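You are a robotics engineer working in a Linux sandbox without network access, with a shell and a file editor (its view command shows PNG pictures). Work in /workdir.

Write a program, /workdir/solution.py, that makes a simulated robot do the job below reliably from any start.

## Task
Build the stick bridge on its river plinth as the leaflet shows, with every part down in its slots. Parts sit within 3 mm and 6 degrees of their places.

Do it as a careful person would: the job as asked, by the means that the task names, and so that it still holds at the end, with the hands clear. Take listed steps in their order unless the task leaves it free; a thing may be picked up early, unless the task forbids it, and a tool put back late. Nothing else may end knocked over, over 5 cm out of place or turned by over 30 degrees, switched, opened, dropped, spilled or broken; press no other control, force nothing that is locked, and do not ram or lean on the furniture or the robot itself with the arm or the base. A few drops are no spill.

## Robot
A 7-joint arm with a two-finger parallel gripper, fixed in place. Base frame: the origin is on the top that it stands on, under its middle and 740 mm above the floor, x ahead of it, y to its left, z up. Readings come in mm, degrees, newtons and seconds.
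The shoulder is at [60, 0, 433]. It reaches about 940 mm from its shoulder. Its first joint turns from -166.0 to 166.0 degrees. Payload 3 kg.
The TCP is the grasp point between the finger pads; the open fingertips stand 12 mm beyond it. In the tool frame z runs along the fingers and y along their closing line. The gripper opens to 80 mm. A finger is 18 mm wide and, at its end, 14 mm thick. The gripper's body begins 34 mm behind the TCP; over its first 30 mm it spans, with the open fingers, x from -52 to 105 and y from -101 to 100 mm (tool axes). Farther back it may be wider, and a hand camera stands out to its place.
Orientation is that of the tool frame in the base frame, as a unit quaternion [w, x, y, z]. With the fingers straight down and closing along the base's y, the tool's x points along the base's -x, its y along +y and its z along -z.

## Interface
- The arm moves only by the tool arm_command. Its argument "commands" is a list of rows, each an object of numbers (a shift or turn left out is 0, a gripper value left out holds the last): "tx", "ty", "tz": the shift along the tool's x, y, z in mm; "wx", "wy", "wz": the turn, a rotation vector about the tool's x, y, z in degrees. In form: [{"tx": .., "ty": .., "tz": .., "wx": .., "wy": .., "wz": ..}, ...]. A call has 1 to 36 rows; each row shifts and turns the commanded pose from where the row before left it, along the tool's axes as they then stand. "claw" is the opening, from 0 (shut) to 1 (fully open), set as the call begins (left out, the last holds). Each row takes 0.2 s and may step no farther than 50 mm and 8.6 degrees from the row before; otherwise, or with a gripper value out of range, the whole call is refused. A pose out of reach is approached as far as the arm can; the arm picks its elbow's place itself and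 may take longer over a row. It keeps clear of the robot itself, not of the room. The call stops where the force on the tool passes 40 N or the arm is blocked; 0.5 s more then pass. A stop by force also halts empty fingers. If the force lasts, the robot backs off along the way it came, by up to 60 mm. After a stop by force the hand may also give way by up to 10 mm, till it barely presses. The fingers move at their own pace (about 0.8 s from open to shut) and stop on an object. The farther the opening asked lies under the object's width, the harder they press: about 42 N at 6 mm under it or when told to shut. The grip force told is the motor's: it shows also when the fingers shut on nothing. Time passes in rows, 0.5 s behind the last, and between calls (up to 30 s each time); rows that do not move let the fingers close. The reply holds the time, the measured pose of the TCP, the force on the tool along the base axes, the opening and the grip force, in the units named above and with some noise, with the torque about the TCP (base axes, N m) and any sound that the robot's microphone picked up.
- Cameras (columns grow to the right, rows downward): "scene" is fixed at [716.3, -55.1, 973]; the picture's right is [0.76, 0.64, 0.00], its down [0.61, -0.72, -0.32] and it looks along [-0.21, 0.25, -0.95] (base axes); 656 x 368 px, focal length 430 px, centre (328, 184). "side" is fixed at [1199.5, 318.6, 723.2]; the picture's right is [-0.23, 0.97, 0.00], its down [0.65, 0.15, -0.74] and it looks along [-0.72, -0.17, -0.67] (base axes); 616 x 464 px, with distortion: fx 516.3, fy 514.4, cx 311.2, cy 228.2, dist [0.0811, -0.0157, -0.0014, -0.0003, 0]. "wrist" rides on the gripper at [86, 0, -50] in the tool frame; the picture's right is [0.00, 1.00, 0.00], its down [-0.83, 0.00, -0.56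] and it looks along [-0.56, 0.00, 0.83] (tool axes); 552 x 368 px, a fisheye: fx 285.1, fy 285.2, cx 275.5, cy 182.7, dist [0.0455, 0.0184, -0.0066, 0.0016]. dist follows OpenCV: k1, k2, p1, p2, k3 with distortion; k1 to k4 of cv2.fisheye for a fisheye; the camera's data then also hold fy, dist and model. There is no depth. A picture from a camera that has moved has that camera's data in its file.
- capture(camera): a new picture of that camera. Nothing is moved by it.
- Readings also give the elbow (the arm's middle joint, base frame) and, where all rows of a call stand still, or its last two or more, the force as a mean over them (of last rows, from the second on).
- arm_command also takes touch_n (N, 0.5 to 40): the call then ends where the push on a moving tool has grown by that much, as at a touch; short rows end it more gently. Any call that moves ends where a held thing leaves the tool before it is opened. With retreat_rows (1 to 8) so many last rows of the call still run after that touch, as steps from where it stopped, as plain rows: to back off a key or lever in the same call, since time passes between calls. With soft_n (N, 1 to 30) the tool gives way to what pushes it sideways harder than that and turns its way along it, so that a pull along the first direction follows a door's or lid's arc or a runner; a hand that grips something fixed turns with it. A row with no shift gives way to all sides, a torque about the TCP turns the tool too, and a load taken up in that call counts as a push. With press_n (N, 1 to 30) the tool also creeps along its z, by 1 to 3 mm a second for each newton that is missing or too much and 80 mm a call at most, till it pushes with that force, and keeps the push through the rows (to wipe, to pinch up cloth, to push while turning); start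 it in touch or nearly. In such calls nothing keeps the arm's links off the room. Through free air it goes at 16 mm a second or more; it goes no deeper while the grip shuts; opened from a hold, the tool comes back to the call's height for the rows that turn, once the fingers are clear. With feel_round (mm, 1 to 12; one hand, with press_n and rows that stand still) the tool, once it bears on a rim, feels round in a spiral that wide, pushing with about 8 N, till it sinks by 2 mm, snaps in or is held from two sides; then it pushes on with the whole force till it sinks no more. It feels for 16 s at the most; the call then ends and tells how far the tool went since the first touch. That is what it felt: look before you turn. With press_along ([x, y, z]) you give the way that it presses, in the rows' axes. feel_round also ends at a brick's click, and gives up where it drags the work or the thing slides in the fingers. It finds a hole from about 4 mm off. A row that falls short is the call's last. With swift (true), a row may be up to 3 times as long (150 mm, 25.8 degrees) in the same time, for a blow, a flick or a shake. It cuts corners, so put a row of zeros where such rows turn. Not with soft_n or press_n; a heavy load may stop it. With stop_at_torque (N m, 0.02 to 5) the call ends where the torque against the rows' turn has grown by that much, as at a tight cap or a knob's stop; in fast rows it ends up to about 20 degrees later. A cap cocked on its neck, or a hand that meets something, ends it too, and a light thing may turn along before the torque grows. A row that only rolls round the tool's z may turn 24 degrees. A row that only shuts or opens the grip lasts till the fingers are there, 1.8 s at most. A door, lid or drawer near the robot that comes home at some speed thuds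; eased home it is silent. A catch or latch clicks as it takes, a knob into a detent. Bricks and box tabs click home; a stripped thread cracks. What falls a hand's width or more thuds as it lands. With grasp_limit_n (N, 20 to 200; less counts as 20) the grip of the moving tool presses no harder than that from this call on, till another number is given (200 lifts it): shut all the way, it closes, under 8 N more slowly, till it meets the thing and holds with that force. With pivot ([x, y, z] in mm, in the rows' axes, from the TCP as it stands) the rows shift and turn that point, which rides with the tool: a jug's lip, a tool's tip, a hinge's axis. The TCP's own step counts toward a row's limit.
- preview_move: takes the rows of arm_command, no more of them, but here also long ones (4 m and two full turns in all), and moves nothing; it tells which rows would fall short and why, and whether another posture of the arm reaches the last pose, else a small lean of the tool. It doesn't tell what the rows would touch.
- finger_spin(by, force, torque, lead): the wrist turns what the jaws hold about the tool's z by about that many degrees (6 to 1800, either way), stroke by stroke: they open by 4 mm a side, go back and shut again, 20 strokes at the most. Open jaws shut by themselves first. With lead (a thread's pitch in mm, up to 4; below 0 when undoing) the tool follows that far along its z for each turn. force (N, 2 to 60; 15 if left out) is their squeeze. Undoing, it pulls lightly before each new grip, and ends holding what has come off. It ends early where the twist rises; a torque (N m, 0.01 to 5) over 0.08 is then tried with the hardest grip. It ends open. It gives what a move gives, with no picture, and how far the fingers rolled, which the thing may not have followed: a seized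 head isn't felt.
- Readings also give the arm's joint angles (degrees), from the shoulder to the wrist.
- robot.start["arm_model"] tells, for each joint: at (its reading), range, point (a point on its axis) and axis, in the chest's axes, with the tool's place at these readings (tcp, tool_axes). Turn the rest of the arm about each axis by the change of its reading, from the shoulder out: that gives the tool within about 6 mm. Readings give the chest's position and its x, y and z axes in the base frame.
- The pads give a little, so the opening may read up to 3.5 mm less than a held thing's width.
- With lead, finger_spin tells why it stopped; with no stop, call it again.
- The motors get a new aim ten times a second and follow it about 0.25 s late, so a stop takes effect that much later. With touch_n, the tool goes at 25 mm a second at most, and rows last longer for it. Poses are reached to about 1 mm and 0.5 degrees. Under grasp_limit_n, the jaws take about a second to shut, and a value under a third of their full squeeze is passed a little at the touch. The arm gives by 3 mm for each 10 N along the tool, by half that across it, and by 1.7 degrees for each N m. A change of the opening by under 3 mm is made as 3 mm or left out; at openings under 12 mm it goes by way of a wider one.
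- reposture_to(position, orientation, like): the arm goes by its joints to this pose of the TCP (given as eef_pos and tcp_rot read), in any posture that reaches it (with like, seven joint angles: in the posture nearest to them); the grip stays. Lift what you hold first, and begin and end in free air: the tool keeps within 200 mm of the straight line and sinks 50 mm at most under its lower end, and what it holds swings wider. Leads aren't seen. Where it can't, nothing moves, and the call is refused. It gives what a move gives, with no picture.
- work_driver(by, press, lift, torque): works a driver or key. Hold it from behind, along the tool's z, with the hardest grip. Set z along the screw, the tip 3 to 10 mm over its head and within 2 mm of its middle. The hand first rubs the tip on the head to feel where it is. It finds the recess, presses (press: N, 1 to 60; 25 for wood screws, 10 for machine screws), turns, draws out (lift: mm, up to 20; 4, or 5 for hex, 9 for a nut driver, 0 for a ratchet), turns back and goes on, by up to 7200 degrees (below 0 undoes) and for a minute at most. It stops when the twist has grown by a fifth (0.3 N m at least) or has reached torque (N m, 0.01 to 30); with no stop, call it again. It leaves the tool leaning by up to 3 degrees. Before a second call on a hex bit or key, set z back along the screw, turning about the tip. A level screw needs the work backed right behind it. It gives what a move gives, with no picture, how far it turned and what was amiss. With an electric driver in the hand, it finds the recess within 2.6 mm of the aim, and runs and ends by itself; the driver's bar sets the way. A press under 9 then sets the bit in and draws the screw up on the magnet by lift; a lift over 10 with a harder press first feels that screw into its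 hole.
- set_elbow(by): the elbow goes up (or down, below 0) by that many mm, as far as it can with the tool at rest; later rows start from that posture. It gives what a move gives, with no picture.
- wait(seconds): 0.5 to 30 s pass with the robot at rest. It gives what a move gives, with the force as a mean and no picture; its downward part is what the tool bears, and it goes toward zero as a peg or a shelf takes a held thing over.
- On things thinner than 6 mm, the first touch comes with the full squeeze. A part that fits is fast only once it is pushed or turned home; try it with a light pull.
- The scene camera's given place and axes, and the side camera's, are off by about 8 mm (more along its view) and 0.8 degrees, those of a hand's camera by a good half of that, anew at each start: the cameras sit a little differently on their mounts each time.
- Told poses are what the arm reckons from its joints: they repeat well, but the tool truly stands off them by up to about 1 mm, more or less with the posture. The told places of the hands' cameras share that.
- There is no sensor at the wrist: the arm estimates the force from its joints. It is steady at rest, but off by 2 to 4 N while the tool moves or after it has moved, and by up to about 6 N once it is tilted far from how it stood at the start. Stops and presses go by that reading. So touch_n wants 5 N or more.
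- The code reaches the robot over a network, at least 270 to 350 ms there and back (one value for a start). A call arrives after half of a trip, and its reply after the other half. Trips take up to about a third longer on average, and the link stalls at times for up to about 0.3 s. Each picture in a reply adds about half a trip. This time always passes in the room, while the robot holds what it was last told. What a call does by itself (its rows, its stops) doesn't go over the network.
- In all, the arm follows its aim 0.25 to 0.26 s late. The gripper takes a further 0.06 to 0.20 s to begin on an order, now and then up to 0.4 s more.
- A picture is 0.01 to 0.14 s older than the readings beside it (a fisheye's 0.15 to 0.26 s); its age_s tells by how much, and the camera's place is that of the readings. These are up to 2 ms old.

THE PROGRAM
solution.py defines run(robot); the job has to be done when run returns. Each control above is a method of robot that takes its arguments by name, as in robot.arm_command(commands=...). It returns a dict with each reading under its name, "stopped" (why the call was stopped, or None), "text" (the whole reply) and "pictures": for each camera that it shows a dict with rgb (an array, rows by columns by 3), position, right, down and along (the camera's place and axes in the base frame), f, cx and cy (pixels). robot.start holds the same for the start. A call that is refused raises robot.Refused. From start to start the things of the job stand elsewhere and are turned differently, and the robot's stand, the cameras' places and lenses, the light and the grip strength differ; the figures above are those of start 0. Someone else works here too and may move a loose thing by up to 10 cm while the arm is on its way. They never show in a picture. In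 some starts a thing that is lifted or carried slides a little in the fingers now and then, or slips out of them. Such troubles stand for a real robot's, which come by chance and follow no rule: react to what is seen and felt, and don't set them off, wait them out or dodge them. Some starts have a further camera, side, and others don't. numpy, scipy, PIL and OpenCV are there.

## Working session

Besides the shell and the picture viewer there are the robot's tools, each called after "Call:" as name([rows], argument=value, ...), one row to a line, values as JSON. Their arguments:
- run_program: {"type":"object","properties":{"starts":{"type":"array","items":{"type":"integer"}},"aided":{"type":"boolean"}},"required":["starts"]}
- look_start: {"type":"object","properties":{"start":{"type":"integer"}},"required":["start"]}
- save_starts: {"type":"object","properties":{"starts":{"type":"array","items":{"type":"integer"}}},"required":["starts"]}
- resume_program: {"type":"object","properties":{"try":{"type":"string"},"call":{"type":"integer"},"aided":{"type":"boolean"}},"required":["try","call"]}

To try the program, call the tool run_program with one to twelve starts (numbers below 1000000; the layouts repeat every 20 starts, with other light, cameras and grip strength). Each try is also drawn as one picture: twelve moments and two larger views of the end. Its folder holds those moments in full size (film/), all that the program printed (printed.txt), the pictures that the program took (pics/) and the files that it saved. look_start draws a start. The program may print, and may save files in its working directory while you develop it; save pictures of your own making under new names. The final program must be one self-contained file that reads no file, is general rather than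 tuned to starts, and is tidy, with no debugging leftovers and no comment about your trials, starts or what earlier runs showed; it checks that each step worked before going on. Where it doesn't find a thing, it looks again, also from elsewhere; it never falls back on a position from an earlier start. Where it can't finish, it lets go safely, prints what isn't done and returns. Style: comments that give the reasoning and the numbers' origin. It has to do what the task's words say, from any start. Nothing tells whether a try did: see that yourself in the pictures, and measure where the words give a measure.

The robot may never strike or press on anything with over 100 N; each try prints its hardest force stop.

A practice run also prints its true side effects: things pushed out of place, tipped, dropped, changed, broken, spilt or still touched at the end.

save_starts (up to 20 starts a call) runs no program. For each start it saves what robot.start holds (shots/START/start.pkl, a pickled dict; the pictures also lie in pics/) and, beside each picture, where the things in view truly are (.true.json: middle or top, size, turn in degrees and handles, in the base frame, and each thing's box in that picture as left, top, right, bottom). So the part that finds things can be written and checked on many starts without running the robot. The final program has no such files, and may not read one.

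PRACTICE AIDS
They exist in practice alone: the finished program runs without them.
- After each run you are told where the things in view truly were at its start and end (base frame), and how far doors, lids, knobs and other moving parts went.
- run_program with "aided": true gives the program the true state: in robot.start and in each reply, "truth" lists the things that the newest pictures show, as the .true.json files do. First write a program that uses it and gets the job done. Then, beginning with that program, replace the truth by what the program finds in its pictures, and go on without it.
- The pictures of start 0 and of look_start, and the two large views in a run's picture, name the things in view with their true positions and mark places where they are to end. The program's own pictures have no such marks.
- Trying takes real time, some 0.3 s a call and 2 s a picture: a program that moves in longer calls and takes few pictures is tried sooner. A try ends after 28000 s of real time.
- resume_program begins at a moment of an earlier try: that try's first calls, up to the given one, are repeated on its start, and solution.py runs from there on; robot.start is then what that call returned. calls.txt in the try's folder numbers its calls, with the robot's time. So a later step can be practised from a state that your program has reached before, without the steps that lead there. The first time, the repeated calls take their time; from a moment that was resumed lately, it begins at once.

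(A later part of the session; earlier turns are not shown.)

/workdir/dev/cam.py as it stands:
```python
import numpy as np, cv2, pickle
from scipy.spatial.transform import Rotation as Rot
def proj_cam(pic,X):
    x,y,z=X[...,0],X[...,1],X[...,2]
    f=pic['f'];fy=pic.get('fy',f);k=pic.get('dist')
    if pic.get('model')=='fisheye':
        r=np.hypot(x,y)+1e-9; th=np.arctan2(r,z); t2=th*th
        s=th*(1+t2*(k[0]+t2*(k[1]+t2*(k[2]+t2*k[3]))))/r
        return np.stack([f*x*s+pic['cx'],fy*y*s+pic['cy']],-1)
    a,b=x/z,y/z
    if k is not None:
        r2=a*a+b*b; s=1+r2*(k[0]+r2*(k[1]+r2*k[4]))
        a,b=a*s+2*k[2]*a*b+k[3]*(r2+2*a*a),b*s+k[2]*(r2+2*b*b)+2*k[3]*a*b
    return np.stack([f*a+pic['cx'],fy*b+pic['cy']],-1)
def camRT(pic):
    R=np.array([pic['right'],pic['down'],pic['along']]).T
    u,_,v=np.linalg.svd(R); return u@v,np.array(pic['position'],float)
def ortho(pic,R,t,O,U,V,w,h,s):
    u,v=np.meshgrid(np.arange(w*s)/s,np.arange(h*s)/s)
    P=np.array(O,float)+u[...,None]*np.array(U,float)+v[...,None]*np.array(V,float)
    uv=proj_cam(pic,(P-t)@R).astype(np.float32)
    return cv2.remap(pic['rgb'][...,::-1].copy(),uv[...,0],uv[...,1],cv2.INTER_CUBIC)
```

View /workdir/pics/m1.png

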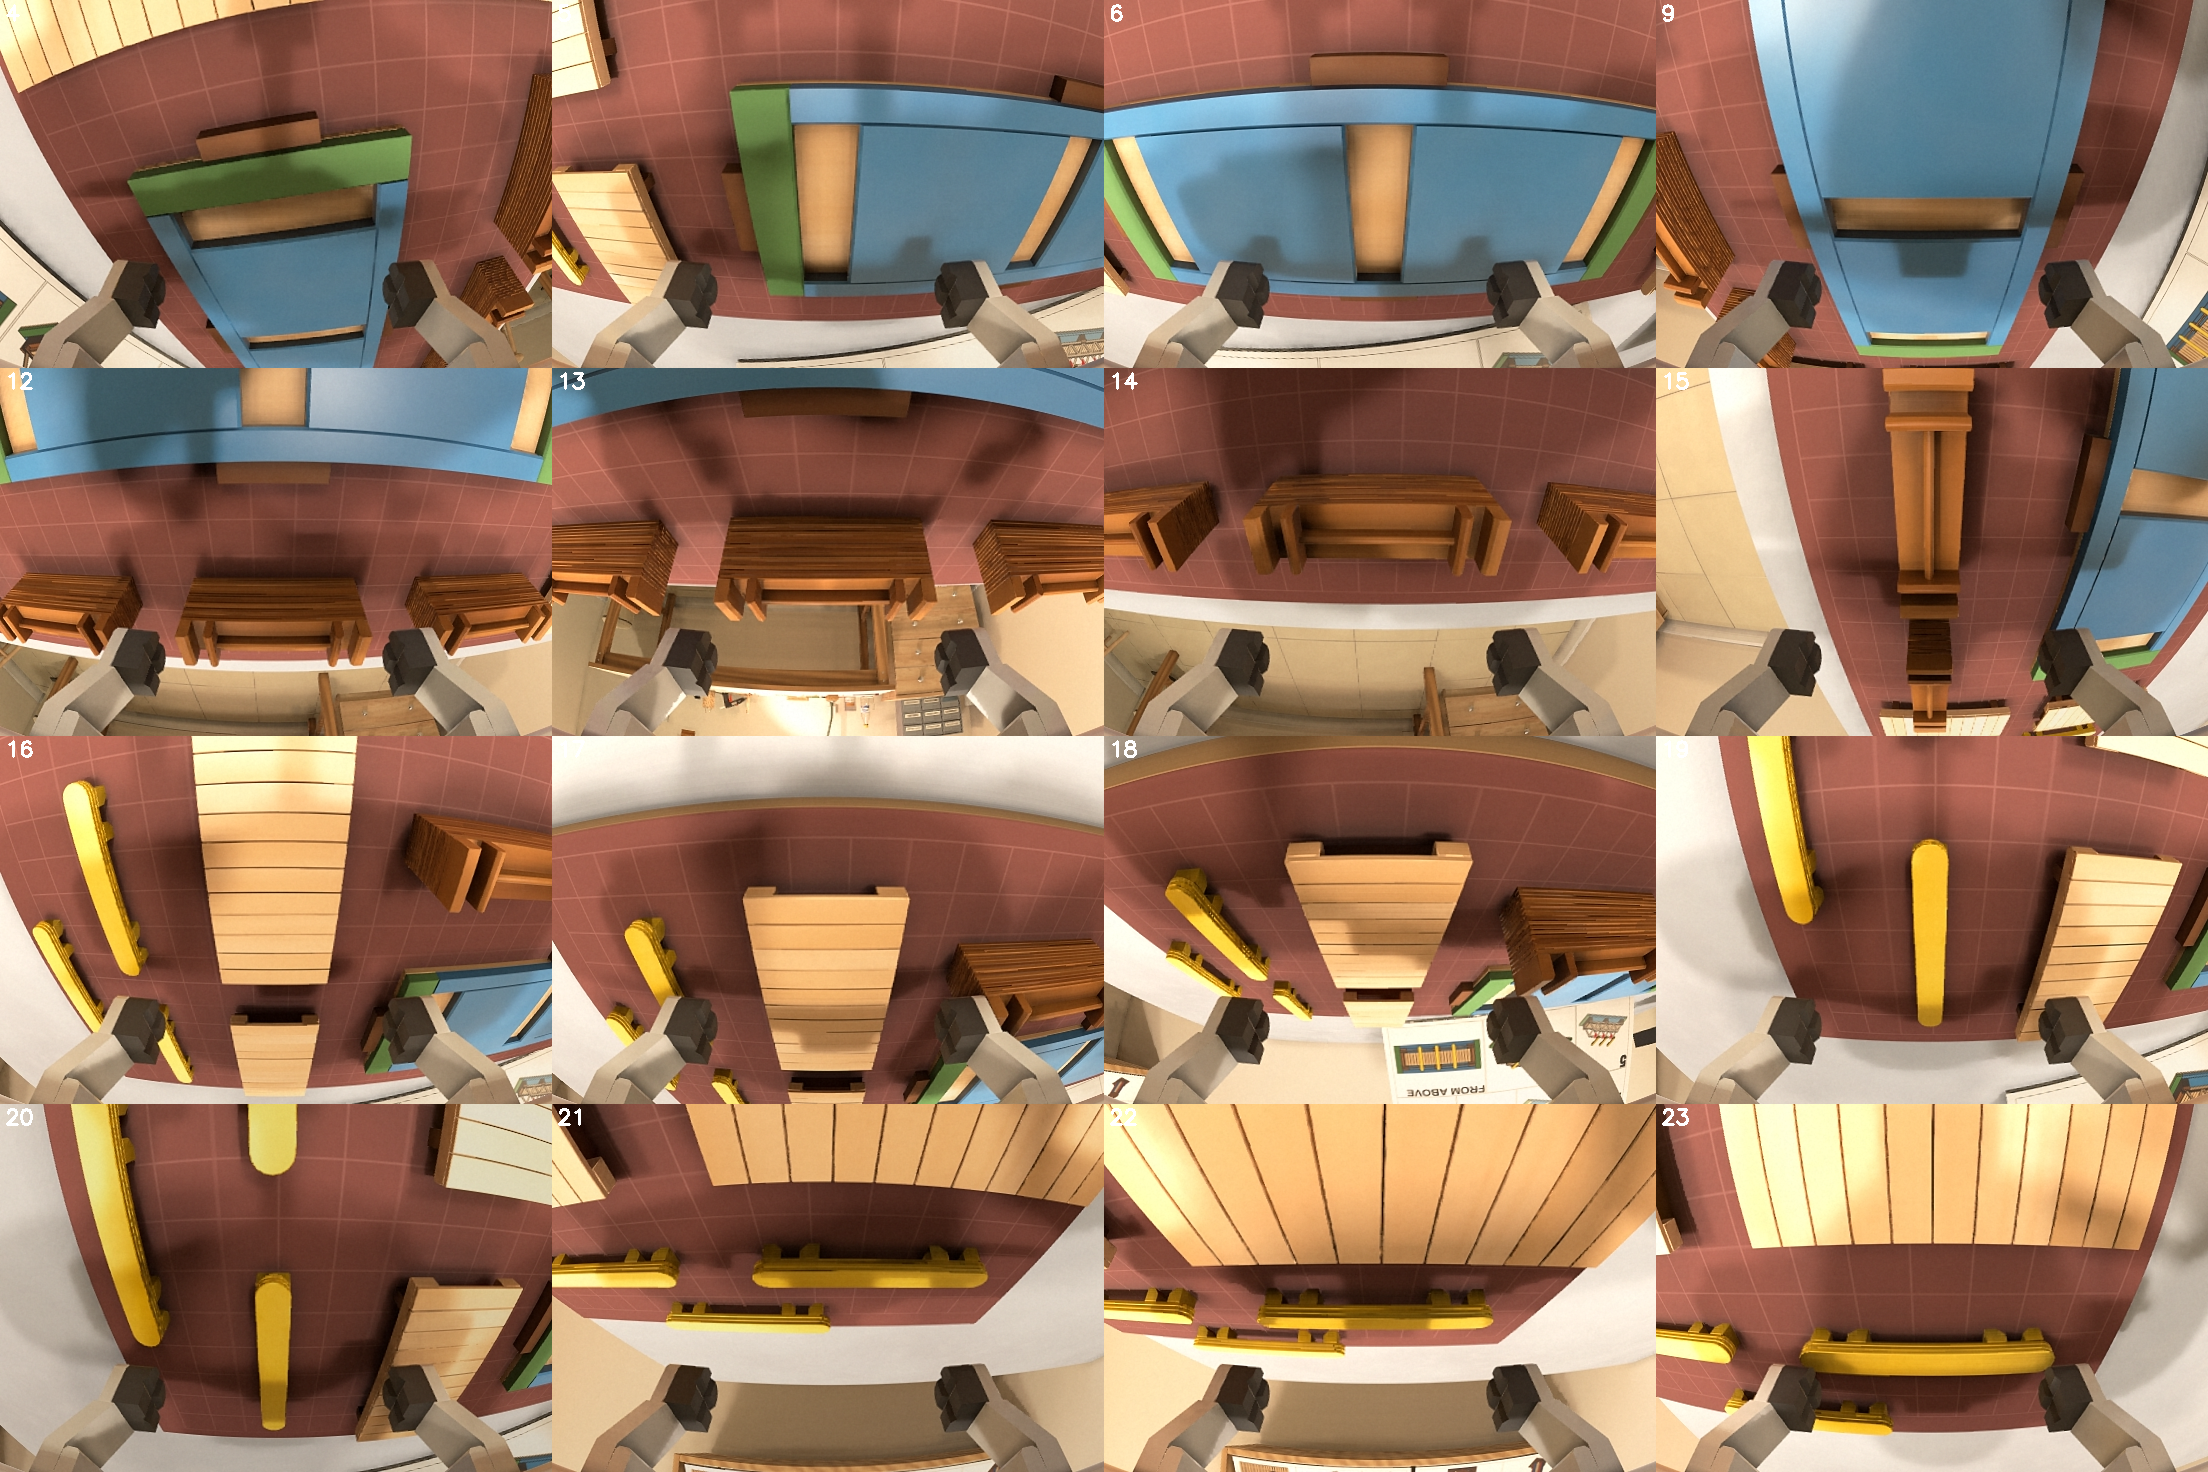

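View /workdir/pics/m2.png

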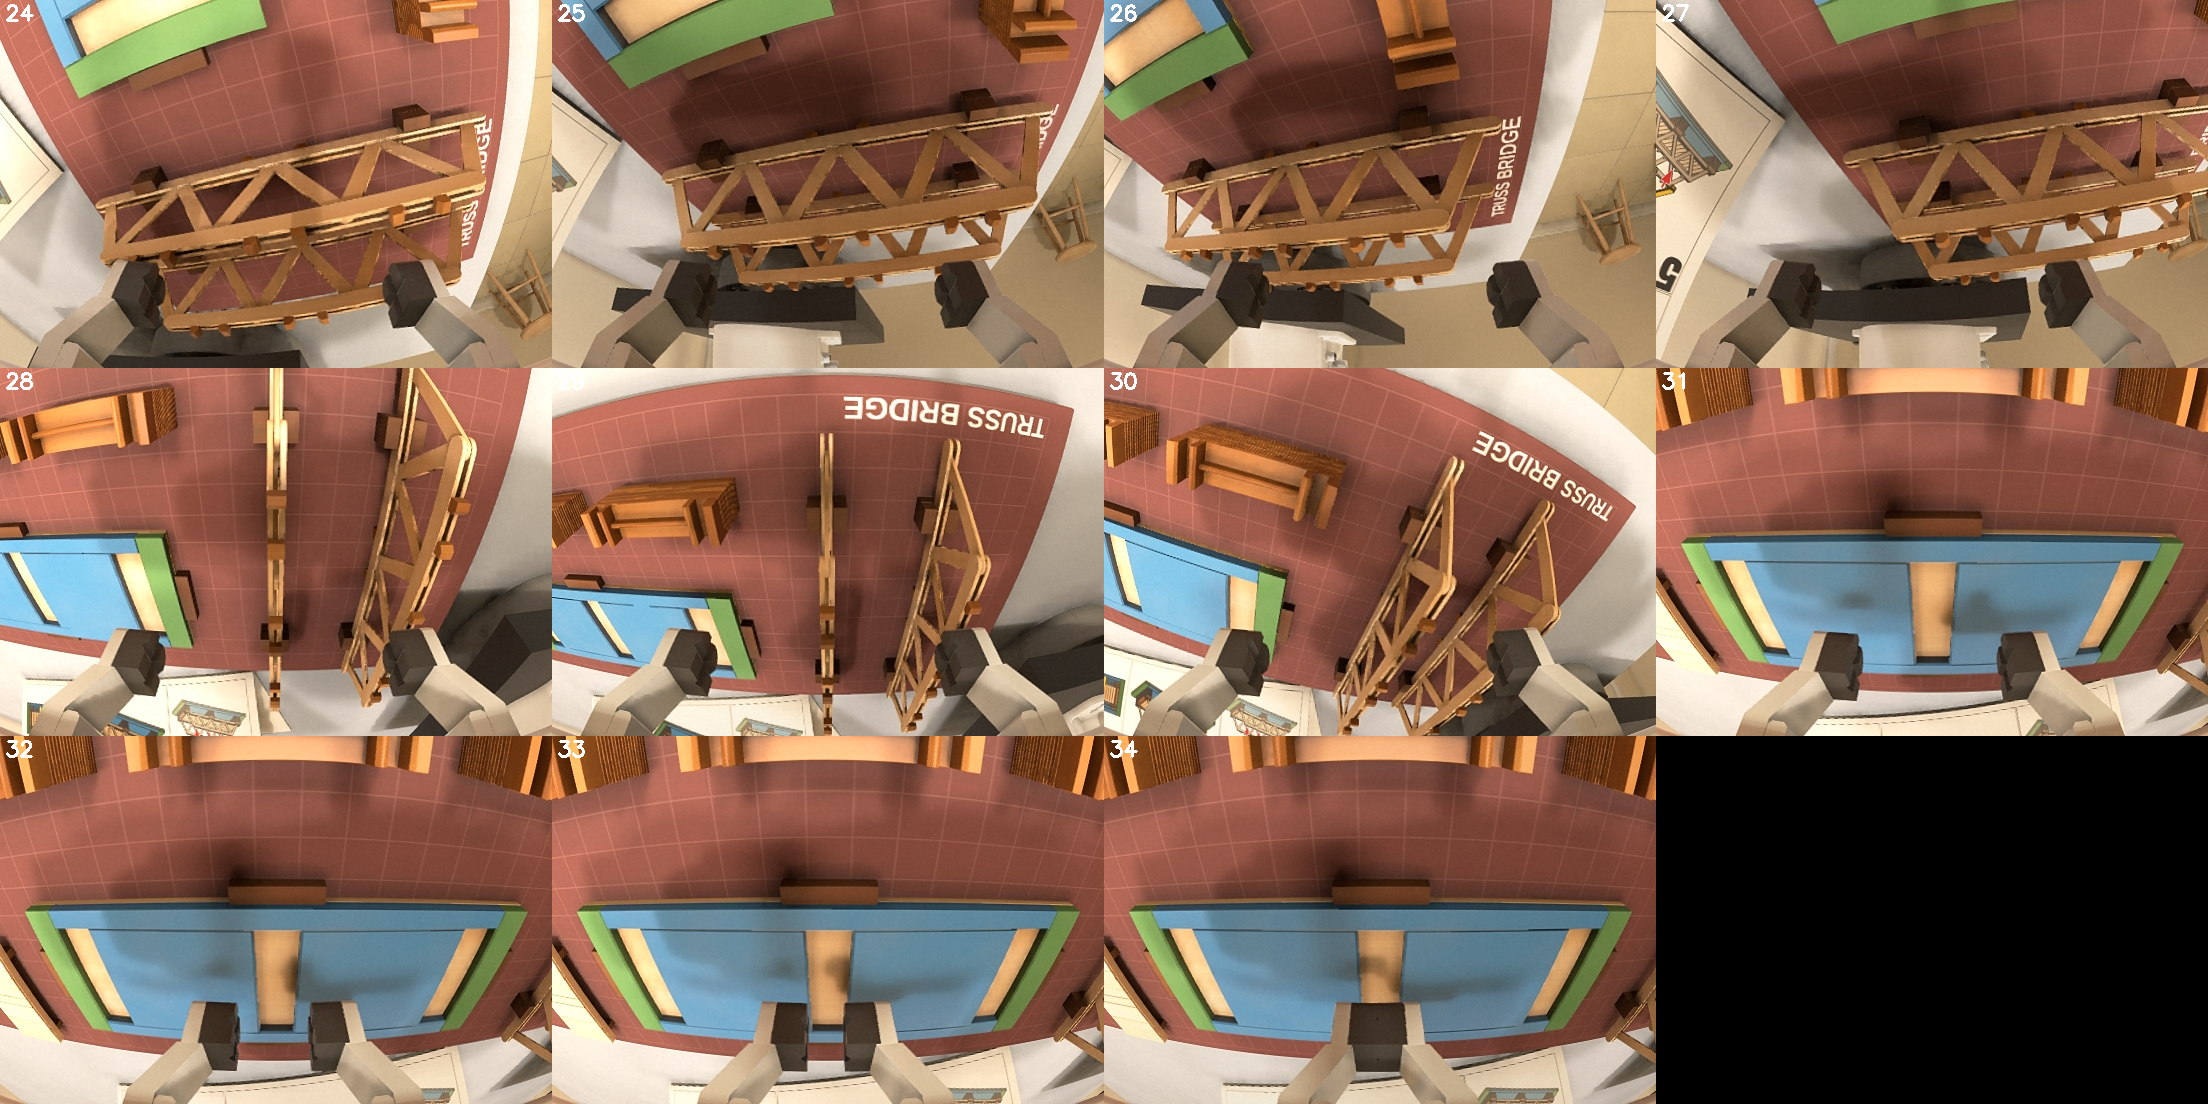

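```bash
cd /workdir; python3 - <<'E'
import sys; sys.path.insert(0,'dev')
from cam import *
S=pickle.load(open('runs/004_start18/shots.pkl','rb'))
B=np.array([520,-156,0.])
ims=[]
for i in (29,17):
    pic=S[i][1]['pictures']['wrist'];R,t=camRT(pic)
    x0=-380 if i==29 else 60
    im=ortho(pic,R,t,B+[x0,0,19],[1,0,0],[0,-1,0],320,170,3)
    for x in range(-380,400,20): cv2.line(im,((x-x0)*3,0),((x-x0)*3,15),(255,255,255),1)
    for y in range(0,170,20): cv2.line(im,(0,y*3),(15,y*3),(255,255,255),1)
    ims.append(im)
cv2.imwrite('pics/a.png',np.hstack(ims))
a=cv2.imread('pics/hand90side.png');b=cv2.imread('pics/hand0side.png')
cv2.imwrite('pics/b.png',cv2.resize(np.hstack([a,b]),None,fx=1.6,fy=1.6,interpolation=cv2.INTER_CUBIC))
print(S[0][1]['pictures']['wrist']['rgb'][200,40])
E
```

```text
[176 121  77]
```

View /workdir/pics/a.png

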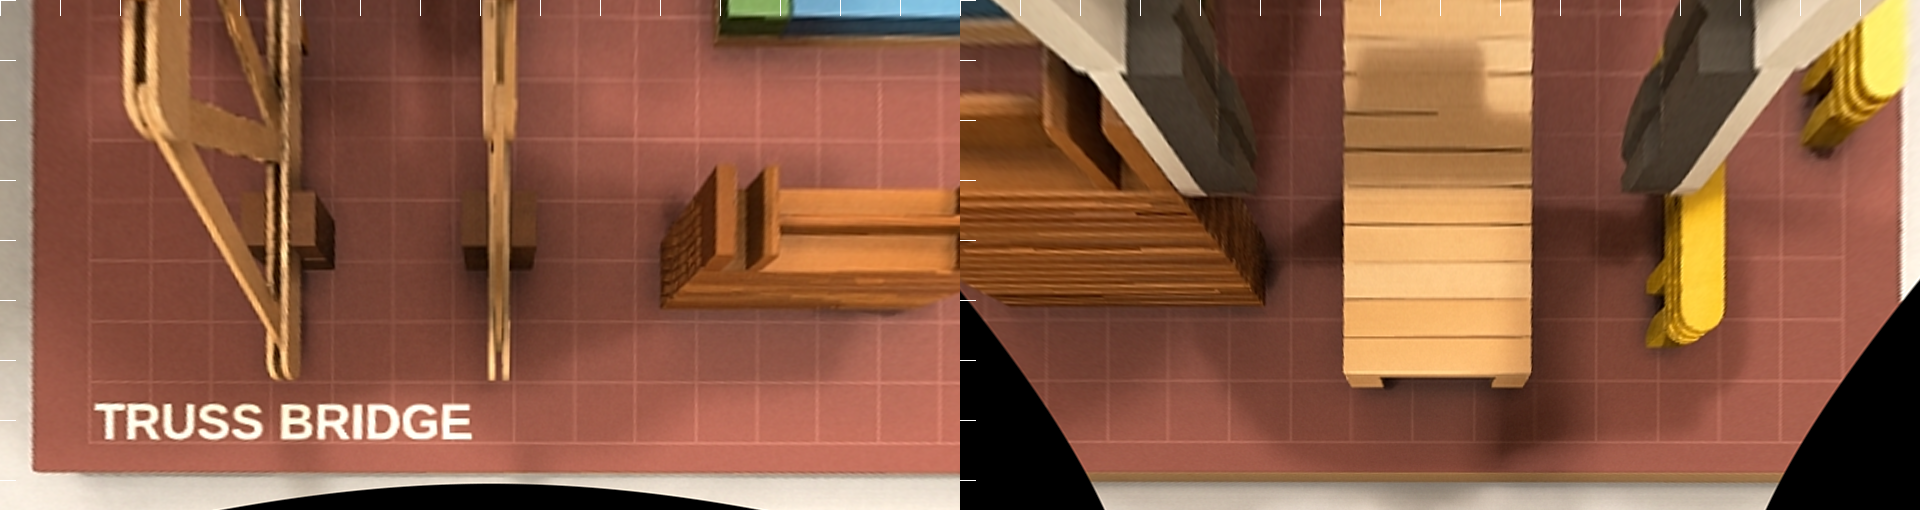

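View /workdir/pics/b.png

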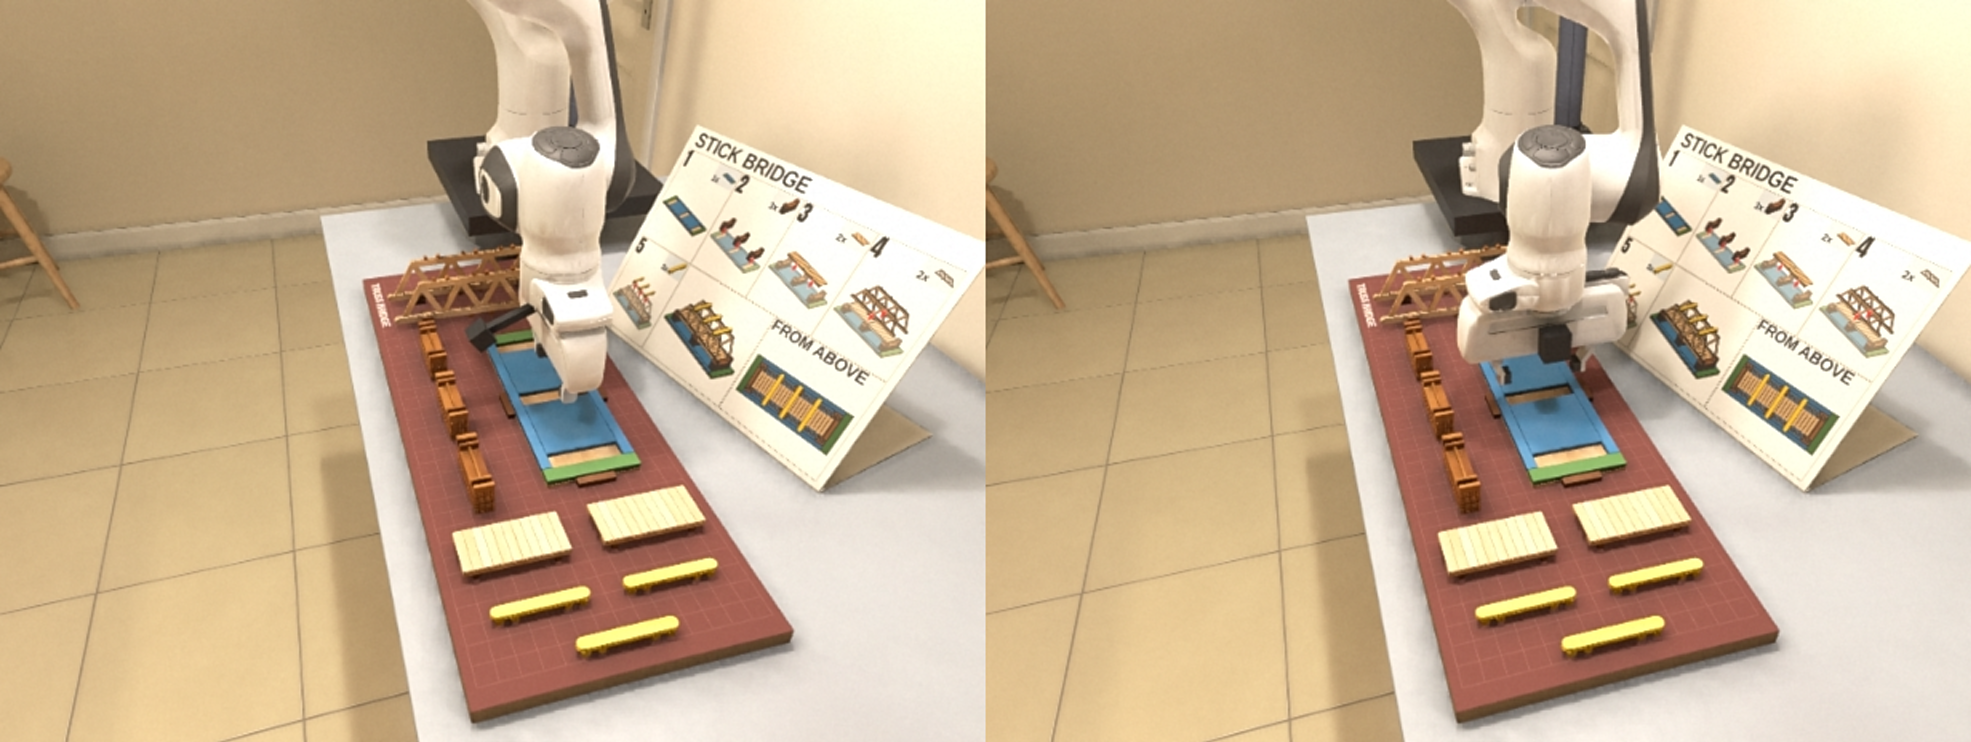

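```bash
cd /workdir; cat > dev/gridfit.py <<'E'
import sys; sys.path.insert(0,'dev')
from cam import *
from scipy.optimize import least_squares
from scipy.ndimage import map_coordinates
def T(R,t):
    M=np.eye(4);M[:3,:3]=R;M[:3,3]=t;return M
def ex(v): return T(Rot.from_rotvec(np.radians(v[3:])).as_matrix(),v[:3])
def lg(M): return np.r_[M[:3,3],np.degrees(Rot.from_matrix(M[:3,:3]).as_rotvec())]
def pr(pic,C,P): return proj_cam(pic,(P-C[:3,3])@C[:3,:3])
B=np.array([520,-156,0.])
P=[];D=[]
for x in np.arange(-350,351,20):
    for y in np.arange(-140,140,20):
        for o in (5,10,15): P.append([x,y+o,19]);D.append([0,1,0])
for x in np.arange(-350,350,20):
    for y in np.arange(-140,141,20):
        for o in (5,10,15): P.append([x+o,y,19]);D.append([1,0,0])
P=np.array(P,float)+B;D=np.array(D,float)
def meas(pic,C,rmm):
    im=cv2.GaussianBlur(pic['rgb'].astype(np.float32),(0,0),0.7)
    red=((im[...,0]>1.35*im[...,1])&(im[...,2]>0.72*im[...,1])&(im[...,0]>45)).astype(np.float32)
    g=np.log(im.sum(2)+10)
    uv=pr(pic,C,P); t=pr(pic,C,P+D)-uv; t/=np.linalg.norm(t,axis=1)[:,None]; n=np.c_[-t[:,1],t[:,0]]
    sc=np.abs(((pr(pic,C,P+np.cross(D,[0,0,1]))-uv)*n).sum(1))
    ok=(uv[:,0]>8)&(uv[:,0]<544)&(uv[:,1]>8)&(uv[:,1]<360)&(sc>0.7)&(((P-C[:3,3])@C[:3,2])>0)
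    idx=np.where(ok)[0];uv,t,n,sc=uv[ok],t[ok],n[ok],sc[ok]
    s=np.arange(-24,24.01,0.5)
    q=uv[:,None,None]+s[None,:,None,None]*n[:,None,None]+np.arange(-2,3)[None,None,:,None]*t[:,None,None]
    G=map_coordinates(g,[q[...,1],q[...,0]],order=1,mode='nearest').mean(2)
    Rd=map_coordinates(red,[q[...,1],q[...,0]],order=1).mean(2)
    k=5
    rid=np.minimum(G-np.roll(G,k,1),G-np.roll(G,-k,1))*(np.roll(Rd,k+2,1)>.9)*(np.roll(Rd,-k-2,1)>.9)
    rid2=2*G-np.roll(G,k,1)-np.roll(G,-k,1)
    rid[np.abs(s)[None]>np.minimum(rmm*sc+1,19)[:,None]]=0
    j=rid.argmax(1).clip(3,len(s)-4);a=np.arange(len(j))
    good=rid[a,j]>0.025
    j=j+np.stack([rid2[a,j+d] for d in(-1,0,1)]).argmax(0)-1
    off=s[j]+0.5*np.clip(0.5*(rid2[a,j-1]-rid2[a,j+1])/(rid2[a,j-1]-2*rid2[a,j]+rid2[a,j+1]-1e-9),-1,1)
    return idx[good],(uv+off[:,None]*n)[good],n[good]
if __name__=='__main__':
    S=pickle.load(open('runs/004_start18/shots.pkl','rb'))
    V=[(i,r['pictures']['wrist'],w) for i,(n,r,w) in enumerate(S) if 'wrist' in r['pictures']]
    C0=[T(*camRT(p)) for i,p,w in V]
    h=np.array([0,0,0,0,0,0.])
    for rmm in (8,8,5,3,2):
        M=[meas(p,C@ex(h),rmm) for (i,p,w),C in zip(V,C0)]
        f=lambda h:np.concatenate([((pr(p,C@ex(h),P[m[0]])-m[1])*m[2]).sum(1) for (i,p,w),C,m in zip(V,C0,M)])
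        h=least_squares(f,h,loss='cauchy',f_scale=rmm/3).x; print(h.round(2),np.median(np.abs(f(h))),len(f(h)))
    out={}
    for (i,p,w),C in zip(V,C0):
        C1=C@ex(h);d=np.zeros(6)
        for rmm in (2.5,1.5,1):
            m=meas(p,C1@ex(d),rmm)
            f=lambda d:((pr(p,C1@ex(d),P[m[0]])-m[1])*m[2]).sum(1)
            d=least_squares(f,d,loss='cauchy',f_scale=0.3).x
        Cn=C1@ex(d); out[i]=(p,Cn)
        q,x,y,z=w['tcp_rot'];Tt=T(Rot.from_quat([x,y,z,q]).as_matrix(),w['eef_pos'])
        print(i,len(m[0]),np.median(np.abs(f(d))).round(2),'world d',(Cn[:3,3]-C1[:3,3]).round(2),(C1[:3,:3]@d[3:]).round(2),'in tool',lg(np.linalg.inv(Tt)@Cn).round(2))
    pickle.dump(out,open('dev/posed.pkl','wb'))
E
python3 dev/gridfit.py
```

```text
[ 0.67  5.21  5.78  0.04  0.19 -0.02] 0.5773172098078729 8809
[ 0.7   5.33  5.78  0.08  0.18 -0.01] 0.5606122518808113 9148
[ 0.69  5.42  5.83  0.1   0.18 -0.02] 0.5190665121580695 9118
[ 0.7   5.53  5.87  0.11  0.18 -0.02] 0.46667417608786865 9099
[ 0.7   5.59  5.9   0.11  0.18 -0.02] 0.4361028067448829 9090
0 544 0.1 world d [-0.38  1.84 -0.06] [-0.1  -0.06 -0.01] in tool [ 79.64   0.55 -47.73 -26.87 -26.67  87.02]
1 398 0.07 world d [-1.13  0.68  0.2 ] [ 0.03 -0.02  0.03] in tool [ 79.2    1.06 -47.57 -26.85 -26.58  87.08]
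2 467 0.11 world d [-0.33  0.02  0.08] [ 0.07 -0.   -0.01] in tool [ 78.91   0.52 -47.83 -26.96 -26.5   87.2 ]
3 414 0.09 world d [0.36 0.78 0.03] [-0.04 -0.03 -0.  ] in tool [ 79.     0.18 -47.76 -26.82 -26.55  87.01]
4 277 0.09 world d [ 0.51  1.01 -0.07] [-0.02 -0.01  0.02] in tool [ 7.903e+01  5.000e-02 -4.766e+01 -2.684e+01 -2.656e+01  8.701e+01]
5 209 0.14 world d [ 0.   -0.09 -0.02] [ 0.08 -0.    0.03] in tool [ 79.11   0.53 -47.49 -26.95 -26.63  87.13]
6 141 0.1 world d [-0.16 -0.11 -0.08] [ 0.09 -0.01 -0.02] in tool [ 78.84   0.59 -47.54 -26.94 -26.66  87.15]
9 197 0.07 world d [-1.34  0.65 -0.07] [ 0.06 -0.05  0.02] in tool [ 79.3    0.91 -47.66 -26.79 -26.61  87.07]
12 288 0.08 world d [-0.22  1.94 -0.1 ] [-0.13 -0.03 -0.01] in tool [ 79.71   0.61 -47.67 -26.93 -26.64  87.16]
13 210 0.1 world d [-0.67  1.26 -0.44] [-0.13 -0.12 -0.02] in tool [ 79.63   0.45 -47.55 -26.92 -26.63  87.01]
14 299 0.11 world d [-0.29  1.97  0.04] [-0.07 -0.06 -0.04] in tool [ 79.59   0.61 -47.66 -26.84 -26.69  87.03]
15 285 0.09 world d [-1.25  0.64  0.16] [-0.03 -0.09  0.04] in tool [ 79.31   0.74 -47.55 -26.91 -26.64  86.96]
16 342 0.1 world d [-0.11  0.1   0.15] [-0.03 -0.01 -0.03] in tool [ 78.92   0.7  -47.67 -26.85 -26.61  87.07]
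17 247 0.1 world d [ 0.17 -0.09 -0.02] [ 0.07  0.01 -0.01] in tool [ 78.81   0.62 -47.5  -26.94 -26.66  87.07]
18 188 0.09 world d [ 0.2   0.46 -0.42] [0.1  0.07 0.01] in tool [ 79.02   0.55 -47.34 -26.96 -26.67  87.17]
19 242 0.1 world d [ 0.04  0.04 -0.02] [-0.02 -0.02  0.01] in tool [ 78.83   0.28 -47.49 -26.9  -26.6   87.05]
20 220 0.11 world d [ 0.08 -0.1   0.11] [-0.01  0.01  0.05] in tool [ 78.87   0.14 -47.63 -26.95 -26.58  87.01]
21 154 0.09 world d [-0.6   0.85 -0.24] [ 0.09 -0.1   0.04] in tool [ 79.34   0.63 -47.44 -27.   -26.59  87.06]
22 50 0.06 world d [-0.66  0.77 -0.43] [ 0.04 -0.15  0.11] in tool [ 79.5    0.95 -47.57 -26.92 -26.59  86.98]
23 172 0.07 world d [-1.05  0.77  0.22] [-0.    0.03 -0.03] in tool [ 78.91   0.83 -47.69 -26.78 -26.56  87.16]
24 353 0.09 world d [0.83 0.87 0.07] [-0.    0.02 -0.01] in tool [ 78.97   0.31 -47.69 -26.85 -26.61  87.04]
25 212 0.1 world d [ 0.56  0.92 -0.25] [-0.05  0.1   0.02] in tool [ 79.33   0.25 -47.59 -27.03 -26.67  87.09]
26 199 0.08 world d [ 0.39  0.88 -0.31] [-0.07  0.13  0.05] in tool [ 79.37   0.17 -47.47 -26.98 -26.59  87.07]
27 189 0.07 world d [ 0.63  0.39 -0.47] [-0.03  0.16  0.04] in tool [ 79.37   0.47 -47.52 -27.   -26.63  87.04]
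28 477 0.13 world d [-0.22 -0.13  0.04] [ 0.07 -0.01 -0.  ] in tool [ 79.13   0.67 -47.37 -26.95 -26.7   86.95]
29 544 0.13 world d [-0.08 -0.03  0.11] [ 0.   -0.   -0.02] in tool [ 78.86   0.59 -47.66 -26.86 -26.59  87.09]
30 439 0.1 world d [ 0.23 -0.01  0.  ] [ 0.05  0.03 -0.01] in tool [ 79.1    0.33 -47.68 -26.97 -26.59  87.03]
31 334 0.07 world d [-0.18 -0.07  0.05] [ 0.11 -0.   -0.02] in tool [ 78.7    0.34 -47.66 -26.96 -26.6   87.07]
32 335 0.08 world d [-0.29  0.01  0.15] [ 0.07 -0.01 -0.03] in tool [ 78.61   0.35 -47.76 -26.92 -26.57  87.08]
33 334 0.07 world d [-0.26  0.    0.12] [ 0.08 -0.   -0.03] in tool [ 78.62   0.31 -47.73 -26.93 -26.57  87.08]
34 335 0.07 world d [-0.25  0.    0.13] [ 0.07  0.   -0.03] in tool [ 78.62   0.31 -47.74 -26.93 -26.56  87.08]
```

```bash
cd /workdir; cat > dev/t1.py <<'E'
from gridfit import *
S=pickle.load(open('runs/004_start18/shots.pkl','rb'))
O=pickle.load(open('dev/posed.pkl','rb'))
Rm=Rot.from_rotvec(np.radians([-26.8,-26.8,87.1])).as_matrix()
for mode in ('cam','tcp','mix'):
    Ts=[]
    for i in O:
        p,C=O[i];w=S[i][2];q,x,y,z=w['tcp_rot']
        Rc,tc=camRT(p)
        if mode=='cam': Ts.append(T(Rc@Rm.T,tc-Rc@Rm.T@[86.3,0,-49.3]))
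        if mode=='tcp': Ts.append(T(Rot.from_quat([x,y,z,q]).as_matrix(),w['eef_pos']))
        if mode=='mix': Ts.append(T(Rc@Rm.T,w['eef_pos']))
    def f(v):
        r=[]
        Wb=T(np.eye(3),B)@ex(v[6:])@T(np.eye(3),-B)
        for Tt,i in zip(Ts,O):
            E=lg(np.linalg.inv(Tt)@Wb@O[i][1]@np.linalg.inv(ex(v[:6])))
            r.append(np.r_[Tt[:3,:3]@E[:3],Tt[:3,:3]@E[3:]*3])
        return np.array(r)
    v=least_squares(lambda v:f(v).ravel(),np.r_[79,0,-47,-26.8,-26.8,87,np.zeros(6)]).x
    print(mode,v.round(2),(f(v).std(0)/[1,1,1,3,3,3]).round(3))
E
python3 dev/t1.py
```

```text
cam [ 7.931e+01  5.700e-01 -4.673e+01 -2.691e+01 -2.661e+01  8.707e+01
  2.100e-01 -8.400e-01 -8.500e-01  2.000e-02  1.000e-02 -2.000e-02] [0.146 0.121 0.092 0.038 0.046 0.028]
tcp [ 7.920e+01  5.200e-01 -4.794e+01 -2.691e+01 -2.662e+01  8.707e+01
  2.000e-02 -3.300e-01  3.300e-01  0.000e+00 -2.000e-02 -1.000e-02] [0.119 0.144 0.092 0.036 0.057 0.053]
mix [ 7.921e+01  5.000e-01 -4.796e+01 -2.691e+01 -2.661e+01  8.706e+01
 -2.000e-02 -3.100e-01  3.600e-01  2.000e-02  1.000e-02 -2.000e-02] [0.116 0.145 0.101 0.038 0.046 0.029]
```

```bash
cd /workdir; cat > dev/orth.py <<'E'
from gridfit import *
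O=pickle.load(open('dev/posed.pkl','rb'))
def view(i,org,U,V,u0,u1,v0,v1,s,g=0.7,tick=5):
    p,C=O[i];U=np.array(U,float);V=np.array(V,float)
    im=ortho(p,C[:3,:3],C[:3,3],B+org+u0*U+v1*V,U,-V,u1-u0,v1-v0,s)
    im=np.clip((im/255.)**g*265,0,255).astype(np.uint8)
    ov=im.copy()
    for u in range(u0,u1):
        if u%tick==0:
            cv2.line(ov,((u-u0)*s,0),((u-u0)*s,im.shape[0]),(255,255,0),1)
            if u%(2*tick)==0: cv2.putText(im,str(u),((u-u0)*s+2,12),0,0.42,(255,255,255),1);cv2.putText(ov,str(u),((u-u0)*s+2,12),0,0.42,(255,255,255),1)
    for v in range(v0,v1):
        if v%tick==0:
            cv2.line(ov,(0,(v1-v)*s),(im.shape[1],(v1-v)*s),(255,255,0),1)
            for k in (im,ov): cv2.putText(k,str(v),(2,(v1-v)*s-2),0,0.42,(255,255,255),1)
    return cv2.addWeighted(im,0.7,ov,0.3,0)
E
python3 - <<'E'
import sys; sys.path.insert(0,'dev')
from orth import *
cv2.imwrite('pics/a.png',np.vstack([view(i,np.array([-212,5,0]),[0,1,0],[0,0,1],-135,135,15,102,7) for i in (25,26,27)]))
E
```

```text
(no output)
```

View /workdir/pics/a.png

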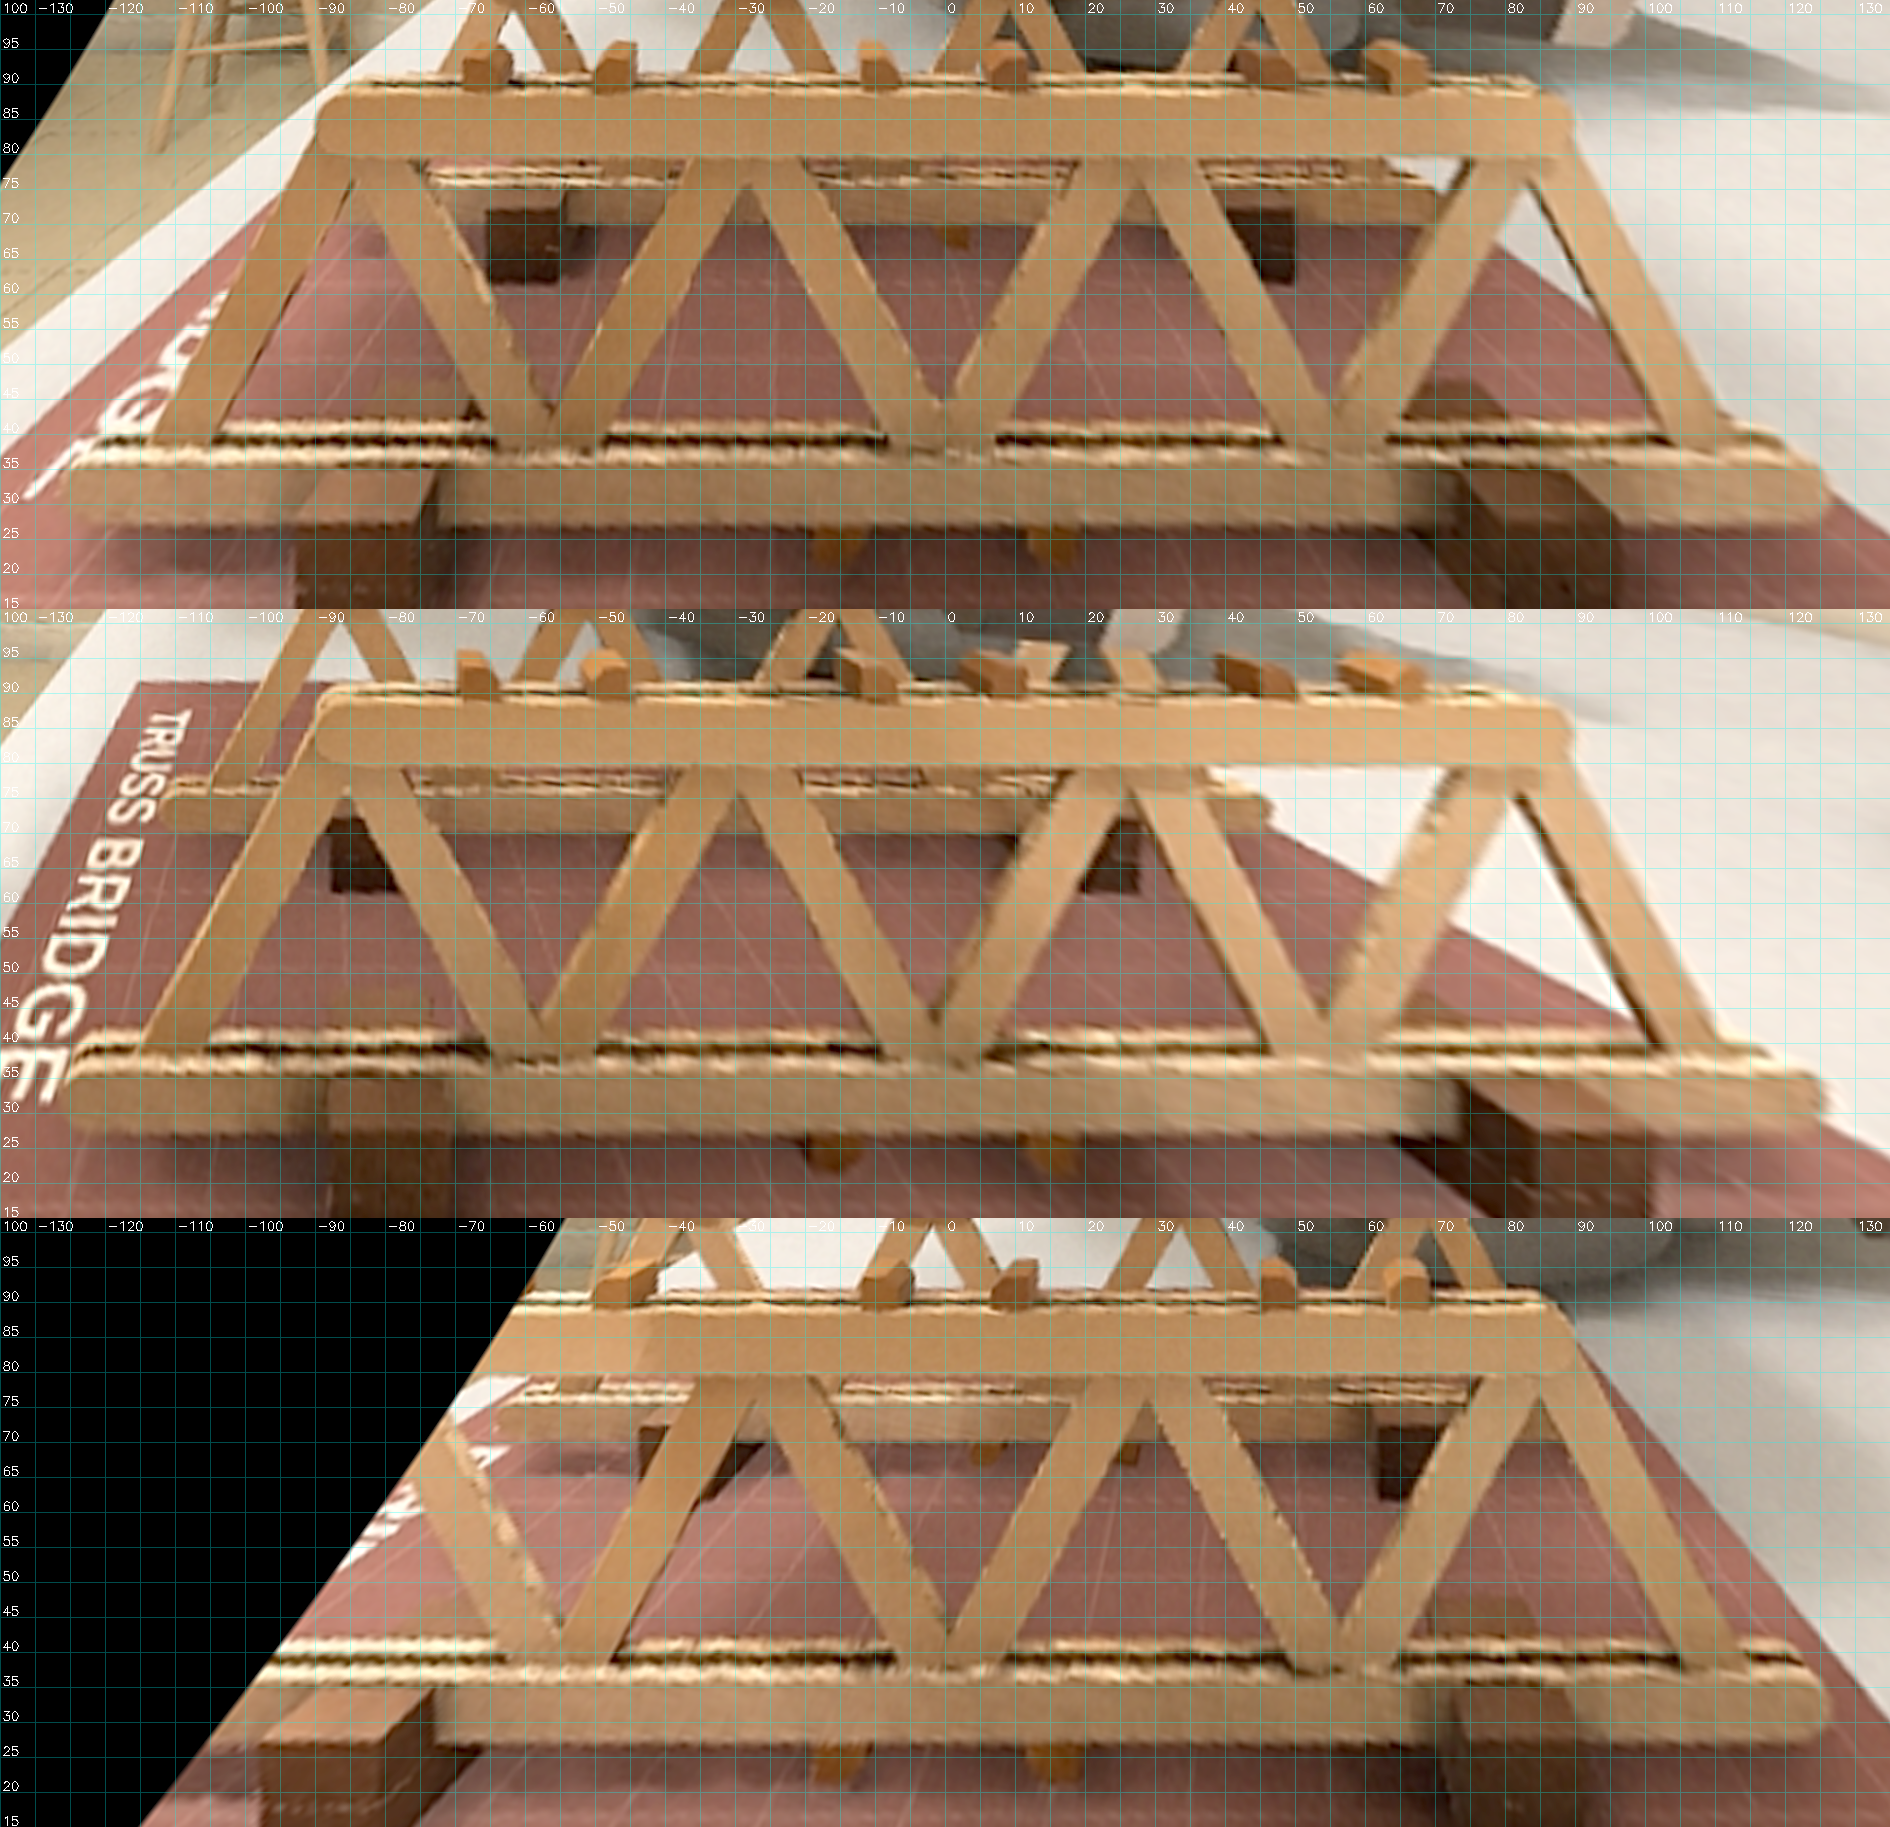

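```bash
cd /workdir; python3 - <<'E'
import sys; sys.path.insert(0,'dev')
from orth import *
A=np.array
cv2.imwrite('pics/a.png',np.vstack([view(i,A([0,-74,0]),[1,0,0],[0,0,1],-47,47,15,66,18,tick=2) for i in (13,)]+[view(i,A([286,65,0]),[0,1,0],[0,0,1],-47,47,15,38,18,tick=2) for i in (22,23)]))
cv2.imwrite('pics/b.png',np.vstack([view(6,A([0,45,30]),[0,1,0],[1,0,0],-60,60,-18,18,15,tick=2),view(5,A([114,45,30]),[0,1,0],[1,0,0],-60,60,-18,34,15,tick=2),
 view(18,A([218,-127,0]),[1,0,0],[0,0,1],-30,30,20,42,30,tick=2)]))
E
```

```text
(no output)
```

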